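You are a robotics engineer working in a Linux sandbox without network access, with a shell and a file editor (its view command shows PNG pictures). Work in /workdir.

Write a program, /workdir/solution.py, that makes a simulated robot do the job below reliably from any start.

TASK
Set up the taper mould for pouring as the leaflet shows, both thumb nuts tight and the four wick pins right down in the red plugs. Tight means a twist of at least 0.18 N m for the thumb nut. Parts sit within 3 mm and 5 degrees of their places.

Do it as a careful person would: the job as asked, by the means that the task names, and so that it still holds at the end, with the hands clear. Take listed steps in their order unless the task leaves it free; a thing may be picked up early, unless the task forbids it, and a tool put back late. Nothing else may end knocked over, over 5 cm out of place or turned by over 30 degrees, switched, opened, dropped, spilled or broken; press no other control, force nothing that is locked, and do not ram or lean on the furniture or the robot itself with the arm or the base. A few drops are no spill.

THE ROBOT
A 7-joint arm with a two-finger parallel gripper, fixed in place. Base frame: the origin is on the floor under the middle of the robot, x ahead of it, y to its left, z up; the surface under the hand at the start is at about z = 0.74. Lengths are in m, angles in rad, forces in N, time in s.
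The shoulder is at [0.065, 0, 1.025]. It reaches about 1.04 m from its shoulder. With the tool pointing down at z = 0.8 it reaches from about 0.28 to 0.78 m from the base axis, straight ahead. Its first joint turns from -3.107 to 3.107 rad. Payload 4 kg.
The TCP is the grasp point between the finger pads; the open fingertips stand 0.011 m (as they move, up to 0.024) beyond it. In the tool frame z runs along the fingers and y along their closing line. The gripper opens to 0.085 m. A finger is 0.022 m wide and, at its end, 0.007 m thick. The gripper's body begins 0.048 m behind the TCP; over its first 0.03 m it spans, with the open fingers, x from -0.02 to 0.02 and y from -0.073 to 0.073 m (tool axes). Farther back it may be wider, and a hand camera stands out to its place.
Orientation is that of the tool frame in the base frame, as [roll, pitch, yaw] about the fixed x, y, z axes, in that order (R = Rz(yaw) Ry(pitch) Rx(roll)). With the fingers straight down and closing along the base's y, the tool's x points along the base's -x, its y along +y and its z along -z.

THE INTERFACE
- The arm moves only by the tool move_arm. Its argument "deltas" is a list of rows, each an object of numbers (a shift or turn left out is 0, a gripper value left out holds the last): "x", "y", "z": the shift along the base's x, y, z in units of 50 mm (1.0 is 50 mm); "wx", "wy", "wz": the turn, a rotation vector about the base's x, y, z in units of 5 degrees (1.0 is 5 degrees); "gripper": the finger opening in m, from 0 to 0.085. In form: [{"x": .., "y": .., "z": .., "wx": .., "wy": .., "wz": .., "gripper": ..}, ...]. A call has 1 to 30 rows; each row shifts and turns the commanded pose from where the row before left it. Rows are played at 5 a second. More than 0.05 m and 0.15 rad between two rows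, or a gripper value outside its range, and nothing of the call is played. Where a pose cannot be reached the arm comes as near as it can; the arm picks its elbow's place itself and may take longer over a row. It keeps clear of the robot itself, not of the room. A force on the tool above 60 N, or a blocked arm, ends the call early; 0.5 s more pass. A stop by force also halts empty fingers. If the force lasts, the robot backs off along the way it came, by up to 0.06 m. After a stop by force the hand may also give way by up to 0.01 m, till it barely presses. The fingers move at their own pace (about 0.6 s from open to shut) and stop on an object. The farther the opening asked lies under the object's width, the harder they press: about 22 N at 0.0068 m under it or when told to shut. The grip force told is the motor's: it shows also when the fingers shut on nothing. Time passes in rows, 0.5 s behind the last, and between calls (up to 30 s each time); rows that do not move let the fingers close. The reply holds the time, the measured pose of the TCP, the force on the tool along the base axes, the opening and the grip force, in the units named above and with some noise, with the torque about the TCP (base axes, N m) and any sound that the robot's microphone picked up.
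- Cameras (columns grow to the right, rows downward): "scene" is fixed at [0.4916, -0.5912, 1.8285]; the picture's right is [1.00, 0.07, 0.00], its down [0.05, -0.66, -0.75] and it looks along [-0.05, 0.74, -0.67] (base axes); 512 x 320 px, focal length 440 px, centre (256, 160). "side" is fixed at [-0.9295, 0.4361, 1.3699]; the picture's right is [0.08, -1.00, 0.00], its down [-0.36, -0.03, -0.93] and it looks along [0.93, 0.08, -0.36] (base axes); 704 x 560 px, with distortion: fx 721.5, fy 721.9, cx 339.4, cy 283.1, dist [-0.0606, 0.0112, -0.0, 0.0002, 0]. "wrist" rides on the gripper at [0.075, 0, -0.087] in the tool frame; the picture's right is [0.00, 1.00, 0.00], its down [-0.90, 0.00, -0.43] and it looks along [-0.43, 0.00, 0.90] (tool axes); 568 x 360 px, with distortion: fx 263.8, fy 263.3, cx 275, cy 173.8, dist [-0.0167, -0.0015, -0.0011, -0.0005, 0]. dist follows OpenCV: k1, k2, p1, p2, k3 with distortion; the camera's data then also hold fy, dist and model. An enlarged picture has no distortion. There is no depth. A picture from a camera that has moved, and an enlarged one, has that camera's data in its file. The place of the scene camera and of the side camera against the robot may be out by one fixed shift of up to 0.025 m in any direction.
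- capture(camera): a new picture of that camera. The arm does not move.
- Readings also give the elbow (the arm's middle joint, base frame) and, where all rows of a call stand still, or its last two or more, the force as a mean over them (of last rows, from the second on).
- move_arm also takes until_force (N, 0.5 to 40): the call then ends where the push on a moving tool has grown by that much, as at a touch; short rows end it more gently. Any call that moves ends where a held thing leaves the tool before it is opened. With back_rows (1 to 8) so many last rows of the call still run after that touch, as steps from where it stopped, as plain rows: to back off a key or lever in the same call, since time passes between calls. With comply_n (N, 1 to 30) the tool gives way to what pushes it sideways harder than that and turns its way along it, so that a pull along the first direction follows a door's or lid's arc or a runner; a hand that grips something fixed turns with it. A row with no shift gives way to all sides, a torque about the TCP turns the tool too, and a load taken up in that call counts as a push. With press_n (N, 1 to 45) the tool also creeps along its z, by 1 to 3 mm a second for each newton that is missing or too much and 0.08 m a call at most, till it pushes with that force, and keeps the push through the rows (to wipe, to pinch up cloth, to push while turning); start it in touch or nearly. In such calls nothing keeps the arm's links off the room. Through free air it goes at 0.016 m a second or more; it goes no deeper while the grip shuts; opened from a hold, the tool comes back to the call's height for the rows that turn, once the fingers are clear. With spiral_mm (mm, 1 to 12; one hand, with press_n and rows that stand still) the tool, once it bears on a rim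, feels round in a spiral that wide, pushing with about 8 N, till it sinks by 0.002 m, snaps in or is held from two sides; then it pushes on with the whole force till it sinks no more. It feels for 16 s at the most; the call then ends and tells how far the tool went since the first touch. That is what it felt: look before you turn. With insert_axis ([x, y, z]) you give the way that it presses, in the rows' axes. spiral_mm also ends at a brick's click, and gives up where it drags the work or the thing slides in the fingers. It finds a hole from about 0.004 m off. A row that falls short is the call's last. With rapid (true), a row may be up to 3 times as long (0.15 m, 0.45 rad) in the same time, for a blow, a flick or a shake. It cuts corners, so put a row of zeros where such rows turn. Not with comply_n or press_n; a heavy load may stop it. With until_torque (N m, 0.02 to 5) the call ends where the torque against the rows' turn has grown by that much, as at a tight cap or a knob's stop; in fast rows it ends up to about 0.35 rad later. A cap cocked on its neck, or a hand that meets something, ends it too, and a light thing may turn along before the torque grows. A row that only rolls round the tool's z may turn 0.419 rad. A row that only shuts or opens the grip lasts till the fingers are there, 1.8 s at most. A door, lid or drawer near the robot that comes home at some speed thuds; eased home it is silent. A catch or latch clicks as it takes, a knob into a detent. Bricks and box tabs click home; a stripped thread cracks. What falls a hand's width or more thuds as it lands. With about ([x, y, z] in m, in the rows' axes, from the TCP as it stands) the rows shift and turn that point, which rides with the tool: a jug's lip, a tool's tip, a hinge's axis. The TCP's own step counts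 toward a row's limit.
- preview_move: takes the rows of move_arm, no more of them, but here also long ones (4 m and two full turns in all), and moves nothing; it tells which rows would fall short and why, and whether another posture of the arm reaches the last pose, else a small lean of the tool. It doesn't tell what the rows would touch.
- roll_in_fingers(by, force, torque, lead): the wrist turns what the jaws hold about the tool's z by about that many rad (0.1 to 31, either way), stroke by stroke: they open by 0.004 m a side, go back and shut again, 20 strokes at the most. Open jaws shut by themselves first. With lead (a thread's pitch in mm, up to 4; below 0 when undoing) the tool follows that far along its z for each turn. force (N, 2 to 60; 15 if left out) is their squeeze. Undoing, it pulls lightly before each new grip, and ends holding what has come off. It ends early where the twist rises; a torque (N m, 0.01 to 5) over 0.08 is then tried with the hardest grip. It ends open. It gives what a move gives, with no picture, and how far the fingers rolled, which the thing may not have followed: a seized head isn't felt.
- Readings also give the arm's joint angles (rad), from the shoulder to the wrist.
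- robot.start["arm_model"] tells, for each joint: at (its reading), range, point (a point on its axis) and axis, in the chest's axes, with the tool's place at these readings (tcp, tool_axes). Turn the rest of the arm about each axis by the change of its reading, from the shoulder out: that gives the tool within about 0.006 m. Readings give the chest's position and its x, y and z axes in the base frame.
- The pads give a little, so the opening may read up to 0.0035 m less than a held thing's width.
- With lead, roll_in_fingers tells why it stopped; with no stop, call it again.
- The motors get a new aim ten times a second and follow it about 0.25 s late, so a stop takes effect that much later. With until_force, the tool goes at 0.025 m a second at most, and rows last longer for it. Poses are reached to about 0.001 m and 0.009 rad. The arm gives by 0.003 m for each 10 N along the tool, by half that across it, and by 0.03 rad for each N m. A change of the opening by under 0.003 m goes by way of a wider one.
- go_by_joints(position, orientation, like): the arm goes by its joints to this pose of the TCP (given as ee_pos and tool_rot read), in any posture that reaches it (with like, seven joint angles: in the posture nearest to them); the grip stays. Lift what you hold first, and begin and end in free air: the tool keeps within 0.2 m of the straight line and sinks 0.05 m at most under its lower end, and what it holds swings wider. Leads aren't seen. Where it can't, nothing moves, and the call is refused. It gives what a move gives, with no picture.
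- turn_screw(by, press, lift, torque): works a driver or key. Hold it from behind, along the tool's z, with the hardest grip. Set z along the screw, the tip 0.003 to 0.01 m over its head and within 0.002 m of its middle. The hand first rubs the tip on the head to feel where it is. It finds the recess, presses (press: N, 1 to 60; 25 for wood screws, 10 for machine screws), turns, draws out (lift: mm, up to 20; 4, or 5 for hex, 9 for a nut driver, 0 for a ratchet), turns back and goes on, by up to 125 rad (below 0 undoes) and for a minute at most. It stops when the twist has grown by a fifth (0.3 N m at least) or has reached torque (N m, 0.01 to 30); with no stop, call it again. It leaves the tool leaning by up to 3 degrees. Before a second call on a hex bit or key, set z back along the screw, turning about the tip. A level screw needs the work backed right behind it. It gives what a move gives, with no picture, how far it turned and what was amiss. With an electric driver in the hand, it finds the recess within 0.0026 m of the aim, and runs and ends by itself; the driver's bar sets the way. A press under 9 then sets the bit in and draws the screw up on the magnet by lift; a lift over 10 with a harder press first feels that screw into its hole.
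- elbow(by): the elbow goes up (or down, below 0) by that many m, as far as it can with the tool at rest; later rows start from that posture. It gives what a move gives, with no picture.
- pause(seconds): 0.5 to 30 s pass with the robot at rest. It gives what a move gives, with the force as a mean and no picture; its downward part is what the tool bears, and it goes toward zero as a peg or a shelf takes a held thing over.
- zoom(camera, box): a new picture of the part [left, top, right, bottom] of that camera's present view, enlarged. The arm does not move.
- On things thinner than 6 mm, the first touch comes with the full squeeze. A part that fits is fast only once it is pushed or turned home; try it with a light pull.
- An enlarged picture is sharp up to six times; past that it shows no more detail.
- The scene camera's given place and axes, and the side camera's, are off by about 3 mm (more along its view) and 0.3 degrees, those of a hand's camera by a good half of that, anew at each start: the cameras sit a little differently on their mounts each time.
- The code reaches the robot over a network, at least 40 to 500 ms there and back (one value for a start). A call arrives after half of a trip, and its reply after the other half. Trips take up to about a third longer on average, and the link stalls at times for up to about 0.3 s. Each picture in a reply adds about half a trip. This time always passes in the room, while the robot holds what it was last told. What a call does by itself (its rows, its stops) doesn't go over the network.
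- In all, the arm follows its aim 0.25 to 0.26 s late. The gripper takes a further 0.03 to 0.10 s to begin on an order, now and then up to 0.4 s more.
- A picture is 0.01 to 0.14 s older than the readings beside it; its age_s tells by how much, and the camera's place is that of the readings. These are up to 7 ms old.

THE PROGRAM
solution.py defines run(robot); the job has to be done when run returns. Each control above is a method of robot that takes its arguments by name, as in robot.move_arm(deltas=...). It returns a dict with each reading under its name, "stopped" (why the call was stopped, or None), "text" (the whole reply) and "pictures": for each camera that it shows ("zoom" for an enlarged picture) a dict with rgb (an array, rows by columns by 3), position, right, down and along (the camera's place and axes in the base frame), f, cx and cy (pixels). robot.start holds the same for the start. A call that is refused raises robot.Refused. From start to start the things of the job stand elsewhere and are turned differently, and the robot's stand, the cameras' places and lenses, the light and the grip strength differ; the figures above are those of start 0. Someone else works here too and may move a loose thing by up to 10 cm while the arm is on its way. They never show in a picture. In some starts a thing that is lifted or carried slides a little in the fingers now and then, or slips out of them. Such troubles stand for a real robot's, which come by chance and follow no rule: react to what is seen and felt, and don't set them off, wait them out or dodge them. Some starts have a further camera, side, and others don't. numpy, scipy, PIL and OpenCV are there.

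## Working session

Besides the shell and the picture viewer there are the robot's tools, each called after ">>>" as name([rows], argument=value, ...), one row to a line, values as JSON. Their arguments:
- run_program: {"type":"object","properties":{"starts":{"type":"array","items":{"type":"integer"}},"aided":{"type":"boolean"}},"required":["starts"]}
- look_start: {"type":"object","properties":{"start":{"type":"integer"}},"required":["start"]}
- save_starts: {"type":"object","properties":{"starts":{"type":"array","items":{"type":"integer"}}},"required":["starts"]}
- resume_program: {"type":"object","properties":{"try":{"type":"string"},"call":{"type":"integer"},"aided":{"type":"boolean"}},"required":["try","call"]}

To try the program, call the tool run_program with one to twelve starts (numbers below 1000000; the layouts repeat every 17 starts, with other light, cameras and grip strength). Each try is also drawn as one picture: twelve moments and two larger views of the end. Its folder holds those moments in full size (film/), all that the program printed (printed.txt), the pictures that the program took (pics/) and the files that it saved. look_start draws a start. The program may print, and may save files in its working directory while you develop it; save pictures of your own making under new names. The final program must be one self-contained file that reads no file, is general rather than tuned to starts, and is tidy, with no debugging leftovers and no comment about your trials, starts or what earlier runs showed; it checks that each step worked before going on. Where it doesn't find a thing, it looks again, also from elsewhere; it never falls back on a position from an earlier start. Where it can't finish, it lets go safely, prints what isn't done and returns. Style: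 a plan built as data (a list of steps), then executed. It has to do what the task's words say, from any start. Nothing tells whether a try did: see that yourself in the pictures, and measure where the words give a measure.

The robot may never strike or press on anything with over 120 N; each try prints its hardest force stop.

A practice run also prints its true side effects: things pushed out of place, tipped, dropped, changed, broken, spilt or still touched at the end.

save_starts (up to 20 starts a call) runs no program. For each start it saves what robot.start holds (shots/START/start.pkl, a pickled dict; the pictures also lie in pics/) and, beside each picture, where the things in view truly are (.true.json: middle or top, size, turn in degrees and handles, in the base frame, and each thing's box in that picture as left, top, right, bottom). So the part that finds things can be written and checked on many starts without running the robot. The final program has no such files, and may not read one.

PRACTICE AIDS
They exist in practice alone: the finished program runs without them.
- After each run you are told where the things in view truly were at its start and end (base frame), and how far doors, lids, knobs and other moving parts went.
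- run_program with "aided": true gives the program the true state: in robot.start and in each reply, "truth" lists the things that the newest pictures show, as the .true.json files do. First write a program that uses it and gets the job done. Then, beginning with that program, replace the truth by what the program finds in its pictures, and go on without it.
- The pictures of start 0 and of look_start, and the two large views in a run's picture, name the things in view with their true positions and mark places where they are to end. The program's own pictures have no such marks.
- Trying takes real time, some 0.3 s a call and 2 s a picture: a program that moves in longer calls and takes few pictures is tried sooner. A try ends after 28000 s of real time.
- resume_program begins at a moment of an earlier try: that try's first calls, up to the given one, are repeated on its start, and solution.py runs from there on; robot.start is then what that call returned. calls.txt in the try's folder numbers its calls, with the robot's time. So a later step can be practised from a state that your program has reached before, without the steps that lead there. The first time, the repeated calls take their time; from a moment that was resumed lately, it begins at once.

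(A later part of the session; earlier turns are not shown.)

```bash
cd /workdir && cat src/h_job.py
```

```text
# ---------------------------------------------------------------------------------------------------
# The job
# ---------------------------------------------------------------------------------------------------

BEARINGS = np.arange(-57, 118, 13.4) * DEG
UPRIGHT, LYING, LEANING = (turn(degrees * DEG * Y) for degrees in (0, 90, 62))
SNUG, TIGHT = 0.06, 0.27


class Setback(Exception):
    """Something went wrong that another look and another go may mend."""


class Unfinished(Exception):
    """The job cannot be taken further."""


def beside(point):
    """The bearings of the stations round a point."""
    return np.clip(bearing(point), BEARINGS[2], BEARINGS[-3]) + np.arange(-2, 3) * 13 * DEG


class Job:
    def __init__(self, robot):
        self.arm = Arm(robot)
        self.scene = None
        self.held = None
        self.hold = None
        self.source = None

    # Moving about

    def load(self):
        """The solids of the hand and of what it holds, in the tool frame."""
        solids = hand(round(self.arm.width + 2 * MM, 3))
        if self.held is None:
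            return solids
        low, high = self.held.corners.min(0), self.held.corners.max(0)
        return solids + [Solid(False, (low + high) / 2, (high - low) / 2)]

    def overhead(self, tool):
        return raised(tool, skin(self.load(), 0.05), OVERHEAD)

    def check_grip(self):
        if self.held is not None and self.arm.width < 2 * MM:
            name, self.held = self.held.kind.name, None
            raise Setback(f"the {name} has left the fingers")

    def head_for(self, tool, opening=None):
        """Goes over everything toward a pose in free air; tells if it got there."""
        obstacles = self.scene.obstacles() if self.scene else COLUMN
        self.arm.follow(way(self.arm.tool, tool, self.load(), obstacles, 0.03 if self.held else 0.044), opening)
        self.check_grip()
        return self.arm.near(tool, 6 * MM)

    def travel(self, tool, opening=None):
        """Goes over everything to a pose in free air, if need be from a fresh posture."""
        if not self.head_for(tool, opening):
            self.rise(0.08)
            self.arm.untangle()
            if not self.head_for(tool, opening):
                raise Setback("the arm did not get there")

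    def lower(self, tool, step=0.02):
        """Goes straight to a pose, ready to stop at a touch."""
        self.arm.go(tool, step, until_force=6)
        self.check_grip()
        if not self.arm.near(tool, 5 * MM):
            raise Setback("the hand met something on its way down")

    def rise(self, height):
        """Goes straight up as far as the arm reaches, and gives up a part that does not come."""
        arm = self.arm
        lift = next((lift for lift in np.arange(height, 0.01, -5 * MM) if joints(shifted(arm.tool, lift * Z))), 0.01)
        arm.shift(lift * Z, 0.015, until_force=20)
        self.check_grip()
        if self.held is not None and arm.reply["wrist_force"][2] < -15:
            name, self.held = self.held.kind.name, None
            arm.grip(self.hold.width + 8 * MM)
            raise Setback(f"the {name} is stuck")

    # Looking

    def past_load(self, view):
        return view.behind([(self.arm.tool @ self.held.place, self.held.kind.solids)] if self.held else [])

    def picture_of(self, points, margin):
        return self.past_load(self.arm.picture_of(points, margin))

    def survey(self, angles, radius=0.5, height=1.24):
        """Pictures of the bench from stations on an arc round the shoulder."""
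        arm, views = self.arm, []
        here = bearing(arm.tool[:3, 3])
        for angle in angles if abs(here - angles[0]) < abs(here - angles[-1]) else angles[::-1]:
            self.travel(station(angle, radius, height), None if self.held else FULL_OPENING)
            views += [self.past_load(arm.picture(box)) for box in ((0.035, 0, 0.635, 0.6), (0.265, 0, 0.865, 0.6))]
        return views

    def views_from(self, tools, points):
        views = []
        for tool in tools:
            self.head_for(tool, None if self.held else FULL_OPENING)
            views.append(self.picture_of(points, 0.08))
        return views

    def views_of_mould(self):
        """Pictures of the mould from all sides, and from close above it."""
        base = self.scene.base
        tools = [facing(base.middle + 0.03 * Z, bearing(base.middle) + heading * DEG, pitch * DEG, 0.35)
                 for heading, pitch in ((60, 17), (134, -40), (226, 17), (300, -40))]
        for side in (90, -90):
            rotation = base.place[:3, :3] @ pointing(side * DEG)
            tools.append(pose(base.middle - 0.04 * rotation[:, 0], rotation))
        obstacles, tools = self.scene.obstacles(), filter(joints, map(self.overhead, tools))
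        tools = [tool for tool in tools if clearance(tool, self.load(), obstacles) > 0.015]
        return self.views_from(tools, base.corners)

    def find_base(self, rounds):
        """Surveys the bench till the base shows, or the head that sits over it; returns its pose and the views."""
        topped = self.scene is not None and HEAD_SEAT in self.scene.seated
        kind, floor = (HEAD, HEAD_SEAT.home) if topped else (BASE, 0)
        views = []
        for angles, radius in rounds:
            views += self.survey(angles, radius)
            for place, quality in Chart(views, *WORKSPACE).find(kind, 1, floors=[floor])[:1]:
                if quality > 0.5:
                    return level(place), views
        raise Unfinished("the base is not to be seen")

    def begin(self):
        """Finds the base, learns from it how the camera sits, and finds everything else."""
        arm = self.arm
        arm.shift(max(0, 1.14 - arm.tool[2, 3]) * Z)
        if arm.tangled():
            arm.untangle()
        place, views = self.find_base([(BEARINGS, 0.5), (BEARINGS + 7 * DEG, 0.42)])
        self.scene = scene = Scene(place, views)
        arm.mount, place, quality = calibrate(BASE, place, scene.screened(self.views_of_mould()))
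        if quality < 0.7:
            self.scene, arm.mount = None, np.eye(4)
            raise Setback("the base is not as it was seen")
        for view in views:
            view.camera = view.camera @ arm.mount
        scene.move_base(place)
        chart = scene.chart(views, *WORKSPACE)
        scene.fixtures, scene.spots = chart.fixtures(), chart.clearings()
        self.take_stock(chart, undisturbed=True)
        self.search()

    def take_stock(self, chart, undisturbed=False):
        """Finds what is missing on a chart. Whatever may have fallen, or shows badly, gets a closer look."""
        scene, floors = self.scene, (0,) if undisturbed else (0, 25, 135)
        for kind in filter(scene.missing, MOVABLE):
            wanted = scene.missing(kind)
            looks = wanted + 2
            for place, quality in chart.find(kind, wanted, scene.middles(kind), floors):
                if scene.missing(kind) and looks and quality > 0.15 and scene.likely(Thing(kind, place)):
                    if undisturbed and quality > 0.65 and lean(place) < 10 * DEG:
                        scene.loose.append(Thing(kind, place))
                    else:
                        self.study(Thing(kind, place))
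                        looks -= 1

    def study(self, thing):
        """Looks from several sides at what may be a part, and notes how it lies if it is one."""
        scene, kind = self.scene, thing.kind
        points = np.vstack([thing.corners + shift for shift in 0.025 * circle(4)])
        views = self.views_from(viewpoints(points.mean(0), scene.obstacles(), 4), points)
        if views:
            radius = 0.06 + np.ptp(kind.corners, axis=0).max() / 2
            chart = Chart(scene.screened(views, thing), thing.middle, radius, quorum=0.7 * len(views))
            place, quality = chart.examine(kind, thing.place, lambda place: scene.likely(Thing(kind, place)))
            if quality > 0.64:
                scene.add(Thing(kind, place))

    def search(self, point=None):
        """Looks for missing things: round a point first, then all over the bench, then from elsewhere."""
        scene = self.scene
        rounds = [(BEARINGS, 0.5, 1.24, WORKSPACE), (BEARINGS + 7 * DEG, 0.58, 1.2, WORKSPACE)]
        if point is not None:
            rounds.insert(0, (beside(point), 0.5, 1.24, (point, 0.33)))
        for angles, radius, height, area in rounds:
            if any(map(scene.missing, MOVABLE)):
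                views = self.survey(angles, radius, height)
                scene.confirm(views)
                self.take_stock(scene.chart(views, *area))

    def inspect(self):
        """Measures the base anew and checks the seats that show; tells if they are filled as they were."""
        scene = self.scene
        for _ in range(3):
            views = self.views_of_mould()
            clear = scene.screened(views, scene.base)
            place, quality = fit(BASE, scene.base.place, clear, leeway(5, 0.01, 0.01, 2), 8 * MM)
            if quality > 0.55:
                break
            scene.move_base(self.find_base([(beside(scene.base.middle), 0.5), (BEARINGS, 0.45)])[0])
        else:
            raise Unfinished("the base cannot be measured")
        scene.move_base(place)
        before = set(scene.seated)
        for seat in reversed(SEATS):
            if not scene.covered(seat) and (seat in before or self.held is None and scene.missing(seat.kind)):
                scene.check_seat(seat, views)
        return set(scene.seated) == before

    def check_mould(self):
        """Checks with one picture that the mould is where it was; if that does not show, inspects it."""
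        scene = self.scene
        top = scene.seated.get(HEAD_SEAT, scene.base)
        views = scene.screened([self.picture_of(top.corners, 0.15)], top)
        place, quality = fit(top.kind, top.place, views, leeway(3, 0.01, 0.01, 1), 5 * MM)
        if quality < 0.5 or norm(carry(place, top.kind.corners) - top.corners, axis=1).max() > 2 * MM:
            self.look_over()

    def look_in_hand(self):
        """Measures how the held part sits in the fingers, wherever it has slid to; tells if that was seen."""
        arm, held = self.arm, self.held
        views = [arm.picture_of(carry(arm.tool, held.corners), 0.3).seen_from(arm.tool)]
        spread = np.array([3 * MM, 0.5 * MM, 3 * MM, 1 * DEG, 4 * DEG, 1 * DEG])
        guesses = [shifted(turned(held.place, angle * DEG * Y, 0.015 * Z), np.array([x, 0, z]) * MM)
                   for angle in both(8, 16, 26) for z in (0, 6, 12) for x in both(6)]
        place, quality = best_fit(held.kind, guesses, views, spread, 4 * MM, 0.6)
        if quality > 0.45:
            held.place = place
        return quality > 0.45

    def check_seat(self, seat, home=False):
        """Makes sure with a picture that a part sits in its seat and, if asked, that it is right down."""
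        scene, kind = self.scene, seat.kind
        corners = carry(scene.place_of(seat, seat.foot), skin(kind.solids[:1], 0.05))
        if not scene.check_seat(seat, [self.picture_of(corners, 0.5 if kind.round else 0.05)]):
            raise Setback(f"the {kind.name} does not sit as it should")
        if home and scene.seated[seat].place[2, 3] > BENCH + (seat.home + 2.5) * MM:
            raise Setback(f"the {kind.name} is not right down")

    # Handling

    def sight(self, thing, views, reach):
        """Adds a picture of a part to the views, and locates the part on them."""
        kind = thing.kind
        margin = 0.4 if kind in (PLUG, TUBE, NUT) else 0.1
        views += self.scene.screened([self.arm.picture_of(thing.corners, margin)], thing)
        thing.place = locate(thing, views, reach)
        if agreement(kind, thing.place, views[-1:]) < 0.45 * min(1, 2 * visible(kind, thing.place, views[-1])):
            raise Setback(f"the {kind.name} is not as it was seen")

    def take(self, thing, move):
        """Checks from overhead that a part is still there, grips it and lifts it. A grip that fails is shunned."""
        scene = self.scene
        thing.place = move.pick.tool @ inverse(move.hold.tool)
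        above = self.overhead(shifted(move.pick.tool, 0.04 * Z))
        lookouts = viewpoints(thing.middle, scene.obstacles(thing), 1) if lean(above) < 160 * DEG else []
        self.head_for((lookouts or [above])[0], move.pick.opening)
        if not scene.confirm([self.arm.picture((0.15, 0, 0.85, 0.7))]):
            raise Setback("something has been moved")
        scene.loose.remove(thing)
        try:
            self.grip(thing, move, above)
        except Setback:
            scene.shunned.append(carry(move.pick.tool, [(0.09, 0, -0.1)]))
            raise
        self.rise(0.05)

    def grip(self, thing, move, above):
        """Locates a part from overhead and from close by, and shuts the fingers on it."""
        arm, hold, views = self.arm, move.hold, []
        self.sight(thing, views, 6 * MM)
        if not arm.near(above, 6 * MM):
            self.travel(above)
        self.lower(lifted(thing.place @ hold.tool, hand_corners(hold.width), thing.corners[:, 2].max() + 0.025))
        self.sight(thing, views, 3 * MM)
        tool = lifted(thing.place @ hold.tool, hand_corners(hold.width), FLOOR)
        self.lower(tool, 0.01)
        arm.settle(tool, 0.8 * MM)
        arm.grip(0)
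        if not -5 * MM < arm.width - hold.width < 2.5 * MM:
            arm.grip(move.pick.opening)
            raise Setback(f"the fingers did not close on the {thing.kind.name}")
        self.held, self.hold, self.source = Thing(thing.kind, inverse(arm.tool) @ thing.place), hold, thing.place

    def let_go(self):
        """Opens the fingers and draws the hand back; returns the part where it was left."""
        thing = Thing(self.held.kind, self.arm.tool @ self.held.place)
        self.arm.grip(self.hold.width + 8 * MM)
        self.held = None
        self.rise(0.045)
        return thing

    def set_down(self, place):
        """Lowers the held part on a clearing till it bears, and lets it go."""
        self.travel(self.overhead(place @ inverse(self.held.place)))
        if self.held.kind is not PIN:
            self.look_in_hand()
        tool = place @ inverse(self.held.place)
        self.travel(self.overhead(tool))
        self.arm.go(shifted(tool, -3 * MM * Z), 0.01, until_force=5)
        self.check_grip()
        self.scene.loose.append(self.let_go())

    def put_away(self):
        """Sets the held part down on a clearing, or else where it was taken from."""
        kind, obstacles = self.held.kind, self.scene.obstacles()
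        here, hold = Thing(kind, self.arm.tool @ self.held.place), self.hold._replace(tool=inverse(self.held.place))
        places = (place for rest in ([LYING, LEANING] if kind is PIN else [UPRIGHT, LYING])
                  for place in self.scene.clearings(here, rest))
        drops = (stance(kind, place, hold, obstacles, 0.04, (4 * MM,)).tool for place in places)
        self.set_down(next((tool @ self.held.place for tool in drops if tool is not None), self.source))

    def stage(self, thing):
        """Moves a part to a clearing where it is handier, upright if that can be done; tells if it could."""
        kind, obstacles = thing.kind, self.scene.obstacles(thing)
        for rest in [UPRIGHT] * (kind is not PIN) + [LYING] * bool(lean(thing.place) > 25 * DEG):
            places = self.scene.clearings(thing, rest)
            for place, move in zip(places, transfers(kind, thing.place, places, HOLDS[kind], obstacles)):
                if move.hold and handy(kind, place, obstacles):
                    self.take(thing, move)
                    self.set_down(move.drop.tool @ inverse(move.hold.tool))
                    return True
        return False

    def drag(self, thing):
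        """Draws a part that cannot be gripped a little way, with the fingertips on its top; tells if it could."""
        arm, scene = self.arm, self.scene
        over = thing.skin[norm((thing.skin - thing.middle)[:, :2], axis=1) < thing.kind.width * 0.6]
        slide = scene.way_out(thing)
        tool = fingertips_on(np.array([*thing.middle[:2], over[:, 2].max()]), scene.obstacles(thing), slide)
        if tool is None:
            return False
        self.travel(self.overhead(tool), 0)
        scene.loose.remove(thing)
        arm.go(shifted(tool, -4 * MM * Z), 0.01, until_force=4)
        arm.shift(slide, 4 * MM, until_force=15)
        self.rise(0.04)
        self.study(Thing(thing.kind, shifted(thing.place, slide * 0.7)))
        self.search(thing.middle)
        return True

    def rearrange(self, things):
        """Moves one of some parts to a clearing, or else a neighbour that hems it in, or else drags it free."""
        scene = self.scene
        neighbours = [other for other in scene.loose if other not in things and any(
            other.gap(thing) < 0.06 and not handy(thing.kind, thing.place, scene.obstacles(thing))
            and handy(thing.kind, thing.place, scene.obstacles(thing, other)) for thing in things)]
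        if not any(map(self.stage, things + neighbours)) and not any(map(self.drag, things)):
            if not scene.shunned:
                raise Unfinished(f"the {things[0].kind.name} cannot be gripped")
            scene.shunned.clear()

    def fetch(self, seat):
        """Clears a seat, and takes up the part that is handiest for it."""
        scene, kind = self.scene, seat.kind
        for _ in range(8):
            goal = Thing(kind, scene.place_of(seat, seat.foot))
            parts = [thing for thing in scene.loose if thing.kind is kind]
            if not parts:
                raise Unfinished(f"no further {kind.name} is to be seen")
            strays = scene.strays(goal)
            moves = {part: next(transfers(kind, part.place, [goal.place], seating_holds(kind),
                                          scene.obstacles(part), seat.depth + 0.01)) for part in parts}
            thing = min(parts, key=lambda part: moves[part].cost - 100 * (part in strays))
            if moves[thing].hold and all(stray is thing for stray in strays):
                return self.take(thing, moves[thing])
            self.rearrange(strays or parts)
        raise Unfinished(f"no {kind.name} can be made ready")

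    def seating(self, seat):
        """The tool pose that has the held part in a seat, were it held as planned."""
        place, obstacles = self.scene.place_of(seat, seat.foot), self.scene.obstacles()
        tool = stance(seat.kind, place, self.hold, obstacles, seat.depth + 0.01, (4 * MM,)).tool
        if tool is None:
            raise Setback(f"the {seat.kind.name} cannot be brought to its seat")
        return tool

    def approach(self, seat):
        """Brings the held part near its seat and checks on the mould; returns the place that the part is to take."""
        above = from_polar(*polar(self.seating(seat))[:4], 0, 0)
        aside = 0 if seat.kind.round else 0.1 * self.scene.base.place[:3, 1]  # a bar would hide the mould
        self.travel(self.overhead(min(shifted(above, aside), shifted(above, -aside),
                                      key=lambda tool: abs(polar(tool)[1] - 0.4))))
        self.check_mould()
        return self.seating(seat) @ inverse(self.hold.tool)

    def tool_for(self, place):
        """The tool pose that has the held part at a place, as it now sits in the fingers."""
        tool = place @ inverse(self.held.place)
        if not joints(tool) or clearance(tool, hand(self.hold.width + 8 * MM), self.scene.obstacles()) < -1 * MM:
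            raise Setback(f"the {self.held.kind.name} sits badly in the fingers")
        return tool

    def height_over(self, place):
        self.check_grip()
        return (self.arm.tool @ self.held.place)[2, 3] - place[2, 3]

    def set_in(self, seat, place):
        """Lowers the held part into its seat by feel; tells if it got there."""
        arm, clear = self.arm, seat.depth + 6 * MM
        if not self.look_in_hand():
            raise Setback(f"the {seat.kind.name} is not to be seen in the fingers")
        self.travel(self.overhead(self.tool_for(place)))
        self.lower(shifted(self.tool_for(place), clear * Z))
        for _ in range(3):
            if not self.look_in_hand():
                break
            tool = self.tool_for(place)
            arm.settle(tool, 0.6 * MM, self.held.corners)
            bears = not arm.go(shifted(tool, -4 * MM * Z), 2.5 * MM, until_force=5)
            if self.height_over(place) > 2.5 * MM:
                arm.feel_in()
            if self.height_over(place) < 2.5 * MM and bears:
                return True
            arm.shift((clear - self.height_over(place)) * Z, 0.01, until_force=20)
        return False

    def aim_pin(self, seat, place):
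        """Measures the held pin's tip against the plain top of the guide; returns its place under the hole, or None."""
        arm, held, guide = self.arm, self.held, self.scene.seated[GUIDE_SEAT]
        hole, plain = np.array([(seat.x, 0, 8), (math.copysign(46, seat.x), 0, 8)]) * MM
        backdrop = carry(guide.place, plain)
        for _ in range(4):
            sight = place[:3, :3] @ carry(inverse(held.place), LENS[:3, 3])
            self.lower(pose(backdrop + sight / sight[2] * 0.013, place[:3, :3]) @ inverse(held.place))
            view = arm.picture_of(backdrop + 0.04 * circle(8), 0.1)
            before, seen = held.place, up_to_tip(held.place, view.seen_from(arm.tool))
            if seen is None:
                break
            held.place = seen
            if norm(seen[:3, 3] - before[:3, 3]) < 1.5 * MM:
                views = self.scene.screened([self.past_load(view)], guide)
                top, quality = fit(GUIDE, guide.place, views, leeway(1.5, 0.01, 0.01, 0.2), 2.5 * MM)
                return shifted(place, (carry(top if quality > 0.5 else guide.place, hole) - place[:3, 3]) * (X + Y))
        return None

    def thread(self, seat, place):
        """Lowers the held pin through its hole in the guide and far down its tube; tells if it got there."""
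        arm, held = self.arm, self.held
        self.travel(self.overhead(shifted(self.tool_for(place), seat.depth * Z)))
        for _ in range(3):
            place = self.aim_pin(seat, place)
            if place is None:
                break
            tool = self.tool_for(place)
            self.lower(shifted(tool, (seat.depth + 8 * MM) * Z), 0.01)
            arm.settle(tool, 0.6 * MM, held.corners)
            arm.go(tool, 3 * MM, until_force=5)
            left = self.height_over(place)
            if left < 0.03:
                return True
            # A pin that meets the guide early has slid out of the fingers by that much.
            held.place = shifted(held.place, -max(0, left - seat.depth - 1 * MM) * held.place[:3, 2])
            arm.shift((seat.depth + 0.018 - self.height_over(place)) * Z, 0.01, until_force=20)
        return False

    # The steps

    def place(self, seat):
        """Fetches a part and sets it in its seat."""
        if seat in self.scene.seated:
            return
        self.fetch(seat)
        put_in = self.thread if seat.kind is PIN else self.set_in
        if not any(put_in(seat, self.approach(seat)) for _ in range(2)):
            raise Setback(f"the {seat.kind.name} does not go in")
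        self.let_go()
        self.check_seat(seat)
        self.scene.shunned.clear()

    def hover(self, seat, aim):
        """Goes over a seated part to work on it; returns the pose that `aim` finds for it among the obstacles."""
        def go_over():
            part = self.scene.seated[seat]
            tool = aim(part, self.scene.obstacles(part))
            if tool is None:
                raise Unfinished(f"there is no room to work on the {seat.kind.name}")
            self.travel(self.overhead(shifted(tool, 0.03 * Z)), 0.04)
            return tool

        go_over()
        self.check_mould()
        return go_over()

    def screw(self, seat, turns, twist=None):
        """Turns a nut down by so many turns, or within them till it takes a twist."""
        arm = self.arm
        tool = self.hover(seat, lambda nut, around: stance(NUT, nut.place, KNURL, around, 0.02, (7 * MM,)).tool)
        self.lower(tool, 0.01)
        arm.settle(tool, 0.5 * MM)
        taken = arm.roll(turns, twist or SNUG)
        self.rise(0.045)
        self.check_seat(seat, home=bool(twist))
        if arm.tangled():
            self.rise(0.1)
            arm.untangle()
        if twist and not taken:
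            raise Setback("the nut did not take the twist")

    def press(self, seat):
        """Pushes a pin right down with the shut fingertips."""
        arm, top = self.arm, (seat.home * MM + PIN.corners[:, 2].max()) * Z + seat.x * MM * X
        tool = self.hover(seat, lambda _, around: fingertips_on(carry(self.scene.base.place, top), around))
        arm.grip(0)
        self.lower(shifted(tool, 0.015 * Z))
        arm.settle(tool, 0.8 * MM)
        bears = not arm.go(shifted(tool, -8 * MM * Z), 2 * MM, until_force=15)
        proud = arm.tool[2, 3] - tool[2, 3]
        self.rise(0.045)
        arm.grip(0.04)
        self.check_seat(seat)
        if not bears or proud > 2.5 * MM:
            raise Setback("the pin is not right down")

    def look_over(self, _=None):
        if not self.inspect():
            raise Setback("the mould has been disturbed")

    def recover(self):
        """Gets the hand free and empty, and takes stock."""
        point = self.arm.tool[:3, 3]
        self.rise(0.05)
        if self.held is not None:
            self.put_away()
        self.inspect()
        self.search(point)

    def leave(self):
        """Sets down what is held and takes the open hand up and away."""
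        self.rise(0.05)
        if self.held is not None:
            self.put_away()
        self.travel(station(bearing(self.arm.tool[:3, 3]), 0.45, 1.24), FULL_OPENING)


Step = namedtuple("Step", "words action seat details", defaults=((),))
PLAN = [
    *(Step(f"plug {k} in its socket", Job.place, seat) for k, seat in enumerate(PLUGS, 1)),
    *(Step(f"tube {k} on its plug", Job.place, seat) for k, seat in enumerate(TUBES, 1)),
    Step("pouring head on the tubes", Job.place, HEAD_SEAT),
    Step("pin guide on the head", Job.place, GUIDE_SEAT),
    # One nut tightened alone would tip the head over the outer tube, so both come down before either pulls.
    Step("thumb nut 1 on its stud", Job.place, NUTS[0]),
    Step("thumb nut 1 run down", Job.screw, NUTS[0], (5,)),
    Step("thumb nut 2 on its stud", Job.place, NUTS[1]),
    Step("thumb nut 2 snug", Job.screw, NUTS[1], (8, SNUG)),
    Step("thumb nut 1 snug", Job.screw, NUTS[0], (3, SNUG)),
    Step("thumb nut 2 tight", Job.screw, NUTS[1], (3, TIGHT)),
    Step("thumb nut 1 tight", Job.screw, NUTS[0], (3, TIGHT)),
    Step("thumb nut 2 still tight", Job.screw, NUTS[1], (3, TIGHT)),
    *(Step(f"wick pin {k} {words}", action, seat) for k, seat in enumerate(PINS, 1)
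      for words, action in (("through the guide", Job.place), ("right down in its plug", Job.press))),
    Step("the whole mould looked over", Job.look_over, HEAD_SEAT),
]


def work(job, done):
    """Takes the steps in their order. After a setback, those whose part has left its seat are taken again."""
    setbacks, upset = 0, False
    while len(done) < len(PLAN):
        step = next(step for step in PLAN if step not in done)
        try:
            if job.scene is None:
                job.begin()
            elif upset:
                job.recover()
                done -= {each for each in done if each.seat not in job.scene.seated}
            else:
                step.action(job, step.seat, *step.details)
                done.add(step)
            upset = False
        except (Setback, job.arm.robot.Refused) as setback:
            print(f"{step.words}: {setback}")
            setbacks, upset = setbacks + 1, True
            if setbacks > 18:
                raise Unfinished("too much has gone wrong") from setback


def run(robot):
    job, done = Job(robot), set()
    try:
        work(job, done)
    except Unfinished as reason:
        print(f"Stopping: {reason}")
    try:
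        job.leave()
    except (Setback, Unfinished, robot.Refused) as reason:
        print(f"While leaving: {reason}")
    for step in PLAN:
        if step not in done:
            print(f"Not done: {step.words}")
```

```bash
cd /workdir && cat dev/fake.py dev/trace.py dev/drop.py dev/build.sh dev/ed.py; cat dev/drops.txt; cat /tmp/t10.py
```

```text
"""Offline stand-in: exact kinematics, stubbed vision, random slips. usage: fake.py layout seed slip [v]"""
import sys; sys.path.insert(0,'/workdir/dev')
from util import *
import time, math, traceback, types
S=types.ModuleType('sol'); sys.modules['sol']=S
exec(compile(''.join(open(f).read() for f in sorted(glob.glob('/workdir/src/*.py'))),'/tmp/clean.py','exec'),S.__dict__)
globals().update({k:v for k,v in S.__dict__.items() if not k.startswith('__') and k not in('run','fit','grid')})
K={k.name:k for k in S.SIGNS}; V=False
def log(*a):
    if V: print(*a,flush=True)
class World:
    class Refused(Exception): pass
    def __init__(s,layout,seed,slip):
        s.rng=np.random.default_rng(seed); s.slip=slip; s.W=W=pickle.load(open(f'/workdir/dev/w{layout}.pkl','rb'))
        s.base=Thing(BASE,W['base']); s.things=[]; s.notes=[]; s.drops=[]
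        for k,p in W['things']:
            k=K[k]
            if lean(p)<8*DEG:
                z=p[2,3]-BENCH; p=level(p); p[2,3]+= 0.012 if k is GUIDE else 0.0065 if k is PIN else 0.01 if z>0.006 else 0
            s.things.append(Thing(k,p))
        s.tool=station(0.5,0.45,1.2); s.w=0.085; s.held=None; s.fuse=None; s.clock=0; s.calls=0; s.start=s.reply(); s.twist={}
        s.start['pictures']={'wrist':dict(f=263.8,cx=275,cy=173.8,rgb=np.zeros((360,568,3),'u1'))}
    def reply(s,stopped=None,**k):
        s.calls+=1
        return {'ee_pos':s.tool[:3,3].copy(),'tool_rot':Rotation.from_matrix(s.tool[:3,:3]).as_euler('xyz'),'gripper_width':s.w,'stopped':stopped,'wrist_force':[0,0,0],'joint angles':joints(s.tool) or [bearing(s.tool[:3,3]),0,0,0,0,0,0],**k}
    def seat_of(s,t,tol=3*MM):
        l=inverse(s.base.place)@t.place; m=carry(l,t.kind.middle)
        if lean(l)<4*DEG or t.kind is TUBE and lean(l)>176*DEG:
            for q in SEATS:
                if q.kind is t.kind and norm(m[:2]-(q.x*MM,0))<tol: return q,(m[2]-t.kind.middle[2])/MM
        return None,None
    def fixed(s):
        P=[s.W['fixtures'],COLUMN]
        if s.W['leaflet'] is not None: P.append(carry(s.W['leaflet'],LEAFLET.skin))
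        return np.vstack(P)
    def touch(s,tool,sink):
        if lowest(tool,s.w)<BENCH: return 'bench'
        for t in s.things+[s.base]:
            if t is not s.held and norm(t.middle-tool[:3,3])<0.4 and clearance(tool,hand(round(s.w,4)),t.skin)<-0.7*MM: return t
        if clearance(tool,hand(round(s.w,4)),s.fixed())<-4*MM: return 'fixture'
        if s.held:
            h=Thing(s.held.kind,tool@s.rel); q,foot=s.seat_of(h)
            if q: return 'seat' if sink and foot<(q.home if q.kind is PIN else q.foot)-0.3 else None
            if sink and h.skin[:,2].min()<BENCH-0.6*MM: return 'rest'
            if norm(h.middle-s.src)>0.06:
                for t in s.things+[s.base]:
                    if t is not s.held and norm(t.middle-h.middle)<0.3 and t.gap(h)<-1.5*MM: return t
    def scatter(s,t,at,radius,keep=False):
        k=t.kind
        for n in range(300):
            r=s.rng.random()
            R=np.eye(3) if r<(0.3 if k.round else 0.85) and k is not PIN else turn(math.pi*X) if r<0.55 and k in(PLUG,NUT) or k is HEAD and r<0.93 else turn(90*DEG*Y) if k.round else turn(90*DEG*X) if k is HEAD else np.eye(3)
            if k is PIN: R=turn(87.7*DEG*Y)
            R=t.place[:3,:3] if keep else turn(s.rng.uniform(0,7)*Z)@R
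            c=k.skin@R.T; xy=at[:2]+s.rng.normal(size=2)*radius*(1+n/100)
            new=Thing(k,pose(np.r_[xy-(R@k.middle)[:2],BENCH-c[:,2].min()],R))
            if min(within(s.W['outline'],p) for p in new.corners)>0.005 and all(o.gap(new)>0.5*MM and new.gap(o)>0.5*MM for o in s.things+[s.base] if o is not t) and distance(k.solids,carry(inverse(new.place),s.fixed())).min()>0.002:
                t.place=new.place; log('   ** now',k.name,(t.middle*1e3).round(),round(lean(t.place)/DEG)); return
        raise RuntimeError('no place')
    def fingers(s,o):
        if s.held:
            if o>s.w:
                t,s.held,s.w=s.held,None,o
                if s.seat_of(t)[0] is None:
                    gap=t.skin[:,2].min()-BENCH
                    if gap>0.014: s.notes.append(f'released {t.kind.name} {gap*1e3:.0f} up')
                    if gap>0.014 or 8<lean(t.place)/DEG<82: s.scatter(t,t.middle,0.01)
            return
        w=o
        if o<s.w:
            for t in s.things:
                l=carry(inverse(s.tool),carry(t.place,skin(t.kind.solids,1.5*MM))) if norm(t.middle-s.tool[:3,3])<0.2 else np.zeros((0,3))
                l=l[(abs(l[:,0])<0.011)&(l[:,2]<0.024)&(l[:,2]>-0.02)&(abs(l[:,1])<s.w/2)]
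                if len(l):
                    l=l[l[:,2]<fingertip(min(0.085,np.ptp(l[:,1])))]
                    if len(l) and np.ptp(l[:,1])>w:
                        w=np.ptp(l[:,1]); s.held=t; t.place=shifted(t.place,-(l[:,1].max()+l[:,1].min())/2*s.tool[:3,1]); s.rel=inverse(s.tool)@t.place; s.src=t.middle
                        s.fuse=s.rng.integers(4,30) if s.rng.random()<s.slip else None
        s.w=w
    def move_arm(s,deltas,until_force=None,**k):
        assert 1<=len(deltas)<=30; s.clock+=0.2*len(deltas)+1
        if s.held is None and s.rng.random()<s.slip/40 and s.tool[2,3]>0.95:
            c=[t for t in s.things if s.seat_of(t)[0] is None and t.kind is not PIN]
            if c: t=c[s.rng.integers(len(c))]; s.drops.append('moved '+t.kind.name); s.scatter(t,t.middle,0.04,True)
        for r in deltas:
            d=np.array([r.get(a,0) for a in 'xyz'])*0.05; w=np.array([r.get(a,0) for a in('wx','wy','wz')])*5*DEG
            assert norm(d)<=0.0501 and norm(w)<=0.1501,(d,w)
            if 'gripper' in r: assert 0<=r['gripper']<=0.085; s.fingers(r['gripper'])
            n=1 if s.tool[2,3]>1.06 else math.ceil(norm(d)/(0.001 if until_force and norm(d)<0.011 else 0.012)) or 1
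            for i in range(n if norm(d)+norm(w)>0 else 0):
                new=pose(s.tool[:3,3]+d/n,turn(w/n)@s.tool[:3,:3])
                if norm(new[:3,3]-WRIST*new[:3,2]-SHOULDER)>UPPER_ARM+FOREARM: s.notes.append('reach'); return s.reply('short')
                hit=s.touch(new,d[2]<-1e-5)
                if isinstance(hit,Thing) and s.w==0:
                    q,foot=s.seat_of(hit)
                    if q and q.kind is PIN and foot>q.home: hit.place=shifted(hit.place,d/n); hit=None
                    elif not q and abs(d[2])<1e-4: hit.place=shifted(hit.place,d/n); hit=None
                    elif until_force: s.dragging=hit; return s.reply('force')
                elif s.w==0 and getattr(s,'dragging',None) and until_force==15 and abs(d[2])<1e-4: s.dragging.place=shifted(s.dragging.place,d/n)
                if hit is not None and not(d[2]>0 and norm(d[:2])<0.3*d[2] and s.touch(s.tool,False)):
                    if hit not in('seat','rest'): s.notes.append(f'hit {hit if isinstance(hit,str) else hit.kind.name} f={until_force} held={s.held and s.held.kind.name}'); log('   **',s.notes[-1],s.tool[:3,3])
                    if until_force or hit in('seat','rest'): return s.reply('force')
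                s.tool=new
                if s.held: s.held.place=new@s.rel
            if s.held and s.fuse is not None:
                s.fuse-=1
                if s.fuse<0:
                    t,s.held,s.w=s.held,None,0; s.drops.append(t.kind.name); s.scatter(t,t.middle,0.04); return s.reply('left')
        return s.reply()
    def go_by_joints(s,position,orientation,like): s.tool=pose(position,Rotation.from_euler('xyz',orientation).as_matrix()); return s.reply()
    def roll_in_fingers(s,by,force,torque,lead):
        t=min((t for t in s.things if t.kind is NUT),key=lambda t:norm(t.middle-s.tool[:3,3])); q,foot=s.seat_of(t)
        room=max(0,foot-141.8)*2*math.pi; a=min(by,15.4,room); d=-a/2/math.pi*MM*Z; t.place=shifted(t.place,d); s.tool=shifted(s.tool,d); s.clock+=4*a+5
        return s.reply('torque asked for' if a==room else None,**{'fingers rolled':a})
    def zoom(s,camera,box):
        assert 0<=box[0]<box[2]<=568 and 0<=box[1]<box[3]<=360,box
        c=s.tool@LENS; k=142/(box[2]-box[0]); s.clock+=0.5
        return s.reply(pictures={'zoom':dict(rgb=np.zeros((90,142,3),'u1'),position=c[:3,3],right=c[:3,0],down=c[:3,1],along=c[:3,2],f=263.8*k,cx=(275-box[0])*k,cy=(173.8-box[1])*k)})
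    def shot(s): return [Thing(t.kind,t.place) for t in s.things+[s.base]]
_vi=S.View.__init__
def vinit(v,p): _vi(v,p); v.cam0=v.camera.copy(); v.things=R.shot()
S.View.__init__=vinit
def seen(kind,views):
    out={}
    for v in views:
        F=v.camera@inverse(v.cam0)
        for i,t in enumerate(v.things):
            if t.kind is kind and v.frames(carry(F@t.place,kind.corners)).any() and visible(kind,F@t.place,v)>0.04: out[i]=F@t.place
    return list(out.values())
def ffit(kind,guess,views,spread,reach):
    for p in sorted(seen(kind,views),key=lambda p:norm(carry(p,kind.middle)-carry(guess,kind.middle)))[:1]:
        c=[p@pose(2*kind.middle,turn(math.pi*X))]*kind.reversible+[p]; p=max(c,key=lambda p:p[:3,2]@guess[:3,2])
        if kind.round: p=pose(p[:3,3],turn(swing(guess[:3,2],p[:3,2]))@guess[:3,:3])
        elif p[:3,0]@guess[:3,0]<0: p=p@pose(rotation=turn(math.pi*Z))
        if norm(carry(p,kind.corners)-carry(guess,kind.corners),axis=1).max()<reach+2*MM: return shifted(p,R.rng.normal(size=3)*0.15*MM),0.9
    return guess,0.1
S.fit=ffit; S.agreement=lambda k,p,v:ffit(k,p,v,0,0)[1]; S.calibrate=lambda k,g,v:(np.eye(4),R.base.place,0.95 if len(v)>2 else 0)
class FChart:
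    def __init__(s,views,centre,radius,bench=None,quorum=0): s.views,s.c,s.r=views,np.array(centre[:2]),radius
    def bench_under(s,p): return R.W['outline']
    def fixtures(s): return R.W['fixtures']
    def clearings(s): return R.W['spots']
    def find(s,kind,wanted,taken=(),floors=(0,)):
        if kind is LEAFLET: return [(R.W['leaflet'],0.9)]
        return [(p,0.9) for p in seen(kind,s.views) if apart(kind,p,taken) and abs(carry(p,kind.middle)[:2]-s.c).max()<s.r]
    def examine(s,kind,guess,likely):
        c=[x for x in s.find(kind,1) if likely(x[0])]
        return min(c,key=lambda x:norm(carry(x[0],kind.middle)-carry(guess,kind.middle))) if c and len(s.views)>1 else (None,0)
def ftip(place,view):
    if R.held is None: return None
    assert view.frames(place[None,:3,3]).all()
    return pose(R.rel[:3,3],turn(swing(place[:3,2],R.rel[:3,2]))@place[:3,:3])
S.up_to_tip=ftip
S.Chart=FChart
CNT={}
def wrap_(n):
    f=getattr(S.Job,n)
    def g(*a,**k):
        CNT[n]=CNT.get(n,0)+1; t=time.time(); log('>',n,*[(x.kind.name,x.x) for x in a if isinstance(x,Seat)],*[(x.kind.name,(x.middle*1e3).round().tolist(),round(lean(x.place)/DEG)) for x in a if isinstance(x,Thing)],*[(round(x.cost,1),round(180-lean(x.pick.tool)/DEG),round(180-lean(x.drop.tool)/DEG)) for x in a if isinstance(x,Transfer)])
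        try: return f(*a,**k)
        finally:
            if time.time()-t>8 and n in('stage','put_away'): log('   slow',n,round(time.time()-t))
    setattr(S.Job,n,g)
for n in 'fetch take stage drag put_away recover study screw press'.split(): wrap_(n)
def trial(layout,seed,slip):
    global R; R=World(layout,seed,slip); CNT.clear(); out=[]; t=time.time(); S.print=lambda *a:(out.append(a[0]),log('PRINT',*a))
    try: S.run(R)
    except Exception: out.append('CRASH '+traceback.format_exc()[-700:])
    ok=sum(R.seat_of(t)[0] is not None and abs(R.seat_of(t)[1]-R.seat_of(t)[0].home)<2 for t in R.things)
    print(f'L{layout} s{seed}','OK' if ok==16 else f'FAIL {ok}',f'sim {R.clock:.0f} calls {R.calls} cpu {time.time()-t:.0f}',{k:v for k,v in CNT.items() if k in('stage','drag','put_away','recover')},R.drops,R.notes[:6],[o for o in out if not o.startswith('Not done') and 'left the fingers' not in o][:5],flush=True)
if __name__=='__main__':
    V=len(sys.argv)>4
    for seed in sys.argv[2].split(','):
        for l in sys.argv[1].split(','): trial(int(l),int(seed),float(sys.argv[3]))


# ---- development only ----
import pickle as _pk, time as _tm, traceback as _tb
np.set_printoptions(precision=1,suppress=True,linewidth=200,sign=' ',floatmode='fixed')
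_F=open('trace.txt','w'); _N=[0]; _T={}; _FITS=[]; _CH=[]; _Q=[0,0]; _JOB=[None]
_T0=_tm.time(); _CAP=[5400]
def _log(*a): print(*a,file=_F,flush=True)
_NAMES={'base':'mould base','plug':'tip plug','tube':'mould tube','head':'pouring head','guide':'pin guide','pin':'wick pin','nut':'thumb nut'}
class _Proxy:
    def __init__(s,r): s._r=r; s.start=r.start; s.Refused=r.Refused; _T['t']=r.start.get('truth',[])
    def __getattr__(s,name):
        def call(**k):
            if _tm.time()-_T0>_CAP[0]: raise TimeoutError('real time cap')
            try: r=getattr(s._r,name)(**k)
            except s.Refused as e: _log('   REFUSED',name,str(e)[:150]); raise
            _N[0]+=1
            if r.get('truth'): _T['t']=r['truth']
            if name=='zoom': r['pictures']['zoom']['n']=_N[0]
            else:
                o={a:b for a,b in k.items() if a not in('deltas','position','orientation','like','insert_axis')}
                snd=[l for l in r['text'].split('\n') if 'sound' in l or 'hear' in l or 'first touch' in l or 'rolled' in l]
                _log('   #%d t%.0f %s[%d] %s p'%(_N[0],r.get('clock',0),name[:4],len(k.get('deltas',[])),o or ''),np.array(r['ee_pos'])*1e3,'F',np.array(r['wrist_force']),'w%.1f'%(r['gripper_width']*1e3),'j3 %.1f j7 %.1f'%(r['joint angles'][2],r['joint angles'][6]),(r['stopped'] or '')[:110],*snd)
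                if name[:4]=='roll':
                    _log('      moment',np.array(r['moment'])*100)
                    if not isinstance(r.get('fingers rolled'),float): _log('KEYS',{a:b for a,b in r.items() if a not in('text','truth')}); r['fingers rolled']=float(r['text'].split('fingers rolled:')[1].split()[0])
            return r
        return call
_vi=View.__init__
def _vinit(s,p): _vi(s,p); s.n=p.get('n')
View.__init__=_vinit
def _tell(kind=None): _log('   truth',[(t['name'].split()[-1],*[round(c*1e3) for c in t['centre']],t.get('tilt')) for t in _T['t'] if kind is None or t['name']==_NAMES[kind.name]])
def _wrap(cls,name,quiet=False):
    f=getattr(cls,name)
    def g(*a,**k):
        t=_tm.process_time()
        if not quiet: _log('>',name,*[(x.kind.name,x.x) for x in a if isinstance(x,Seat)],*[(x.kind.name,(x.middle*1e3).round().tolist(),round(lean(x.place)/DEG)) for x in a if isinstance(x,Thing)],*['cost %.1f tilt %.0f/%.0f open %.0f'%(x.cost,180-lean(x.pick.tool)/DEG,180-lean(x.drop.tool)/DEG,x.pick.opening*1e3) for x in a if isinstance(x,Transfer)])
        _Q[0]+=quiet
        try: return f(*a,**k)
        except (Setback,Unfinished) as e:
            if not getattr(e,'told',0): _log('!!',type(e).__name__,e); e.told=1
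            raise
        finally:
            _Q[0]-=quiet
            if name in('screw','press') and _T['t']: _tell()
            if name=='begin' and a[0].scene:
                c=a[0].scene; _pk.dump(dict(base=c.base.place,things=[(t.kind.name,t.place) for t in c.loose],fixtures=c.fixtures,spots=c.spots,leaflet=c.leaflet,outline=c.outline),open('scene.pkl','wb'))
    g.__name__=name; setattr(cls,name,g)
for _n in 'begin search study take set_in set_down stage drag let_go approach check_mould put_away look_in_hand aim_pin thread check_seat recover fetch inspect screw press find_base leave place look_over'.split(): _wrap(Job,_n)
PLAN[:]=[s._replace(action=getattr(Job,s.action.__name__)) for s in PLAN]
_wrap(Chart,'find',True); _wrap(Chart,'examine',True)
def _vs(views): return [(v.n,v.camera,[(a,[tuple(x) for x in b]) for a,b in v.screens]) for v in views]
def _chart(name):
    f=getattr(Chart,name)
    def g(s,kind,*a,**k):
        t=_tm.process_time(); r=f(s,kind,*a,**k)
        _log('    ',name,kind.name,'pics',s.views[0].n,s.views[-1].n,'c%d'%len(_CH),'cpu%.0f'%(_tm.process_time()-t),*['q%.2f %s l%.0f e%s;'%(q,(carry(p,kind.middle)*1e3).round(),lean(p)/DEG,_err(kind,p)) for p,q in (r[:a[0]+1] if name=='find' else [r]) if p is not None])
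        _CH.append((name,kind.name,[x for x in a if not callable(x)],k,s.low+s.span/2,s.span/2,s.bench,_vs(s.views),r,_T['t'])); return r
    setattr(Chart,name,g)
_chart('find'); _chart('examine')
def _truth(kind,place):
    mid=carry(place,(kind.skin.max(0)+kind.skin.min(0))/2)
    c=[np.array(t['centre']) for t in _T['t'] if t['name']==_NAMES.get(kind.name)]
    return (mid-min(c,key=lambda x:norm(x-mid)))*1e3 if c else ''
def _err(kind,p): e=_truth(kind,p); return round(float(norm(e))) if len(e) else ''
_fit=fit
def fit(kind,guess,views,spread,reach):
    p,q=_fit(kind,guess,views,spread,reach)
    if not _Q[0]:
        inhand=p[2,3]<0.5; w=_JOB[0].arm.tool@p if inhand else p
        if not _Q[1] or q<0.5:
            _log('     fit',kind.name,'pics',[v.n for v in views][-3:],'q%.2f'%q,'d',(carry(p,kind.middle)-carry(guess,kind.middle))*1e3,'rot',turn_between(guess,p)/DEG,'foot%.1f'%((w[2,3]-BENCH)*1e3),'err',_truth(kind,w),'i%d'%len(_FITS))
            _FITS.append((kind.name,guess,p,spread,reach,_vs(views)))
    return p,q
_ut=up_to_tip
def up_to_tip(place,view):
    p=_ut(place,view); _log('     tip pic',view.n,None if p is None else (p[:3,3]-place[:3,3])*1e3,'at',place[:3,3]*1e3,'i%d'%len(_FITS))
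    _FITS.append(('pin',place,place if p is None else p,None,None,_vs([view]))); return p
_cf=Scene.confirm
def _confirm(s,v):
    _Q[1]=1
    try: return _cf(s,v)
    finally: _Q[1]=0
Scene.confirm=_confirm
_ts=Job.take_stock
def _take_stock(j,*a,**k):
    r=_ts(j,*a,**k); s=j.scene; _log('   stock missing',[(k.name,s.missing(k)) for k in MOVABLE if s.missing(k)],'leaflet',s.leaflet is not None,[(t.kind.name,_err(t.kind,t.place),round(lean(t.place)/DEG)) for t in s.loose]); return r
Job.take_stock=_take_stock
_cal=calibrate
def calibrate(kind,guess,views):
    m,p,q=_cal(kind,guess,views); _log('   calib',len(views),m[:3,3]*1e3,turn_between(np.eye(4),m)/DEG*10,'q%.2f'%q,'err',_truth(kind,p)); return m,p,q
_ji=Job.__init__
def _jinit(s,r): _ji(s,r); _JOB[0]=s
Job.__init__=_jinit
_run=run
def run(robot):
    t=_tm.time()
    try: _run(_Proxy(robot))
    except TimeoutError: print('TIME CAP')
    except Exception: _log(_tb.format_exc()); print(_tb.format_exc()[-600:])
    finally:
        _pk.dump(_FITS,open('fits.pkl','wb')); _pk.dump(_CH,open('charts.pkl','wb'))
        print('calls',_N[0],'real %.0f cpu %.0f'%(_tm.time()-t,_tm.process_time()))

# ---- practice drops ----
import os as _os, random as _rd
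_PLANS=eval(open('/workdir/dev/drops.txt').read()) if _os.path.exists('/workdir/dev/drops.txt') else [[]]
def _slot():
    for k in range(len(_PLANS)):
        try: _os.close(_os.open('/workdir/dev/slots/%d'%k,_os.O_CREAT|_os.O_EXCL)); return k
        except OSError: pass
    return _rd.randrange(len(_PLANS))
_DROP=[]; _PICKS={}; _ARMED=[0]
_fo=Arm.follow
def _follow(a,poses,opening=None,**o):
    j=_JOB[0]
    if _ARMED[0] and j.held is not None and not o and len(poses)>3:
        _ARMED[0]=0; n=_rd.randrange(1,len(poses)); _fo(a,poses[:n]); a.grip(a.width+0.02); a.grip(0)
        _log('** PRACTICE DROP',j.held.kind.name,a.tool[:3,3]*1e3); print('practice drop',j.held.kind.name); return False
    return _fo(a,poses,opening,**o)
Arm.follow=_follow
_tk=Job.take
def _take(j,t,m):
    _tk(j,t,m); n=t.kind.name; _PICKS[n]=_PICKS.get(n,0)+1
    if (n,_PICKS[n]) in _DROP: _ARMED[0]=1
Job.take=_take
_run2=run
def run(robot):
    k=_slot(); _DROP[:]=_PLANS[k]; print('slot',k,_DROP); _run2(robot)
#!/bin/bash
cd /workdir; cat src/*.py > /tmp/clean.py; python3 dev/lint.py /tmp/clean.py
if [ "$1" = final ]; then cat src/*.py > solution.py; else cat src/*.py dev/trace.py $1 > solution.py; fi
python3 -c "import ast;ast.parse(open('/workdir/solution.py').read())"; wc -l solution.py
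def sub(p,*pairs):
    p='/workdir/src/'+p; s=open(p).read()
    for a,b in pairs:
        if isinstance(a,tuple): i=s.index(a[0]); a=s[i:s.index(a[1],i+1)] if a[1] else s[i:]
        assert s.count(a)==1,(s.count(a),a)
        s=s.replace(a,b)
    open(p,'w').write(s)
[[('pin',4)],[('pin',4)],[('pin',3)],[('pin',4)],[('plug',2)],[('plug',4)],[('tube',2)],[('tube',3)],[('nut',1)],[('nut',2)],[('guide',1)],[]]
import sys; sys.path.insert(0,'/workdir/dev')
from tstudy import *
for run in sorted(glob.glob('/workdir/runs/01[79]_*')):
    run=os.path.basename(run)
    for i,c in enumerate(charts(S,run)):
        if c['kind'] is not PIN or run[:3]=='017' and (c['name']!='find' or i>12): continue
        R=[c['result']] if c['name']=='examine' else c['result'][:4]
        V=c['views'](); o=[]
        for p,q in R:
            if p is None: continue
            t,n=thin_lines(carry(p,PIN.middle),-p[None,:3,2],V); o.append('e%d l%.0f q%.2f s%.2f/%d'%(err(c,p)[0],lean(p)/DEG,q,t[0]/max(n[0],1),n[0]))
        print(run[-3:],i,c['name'][:2],' | '.join(o),flush=True)
```

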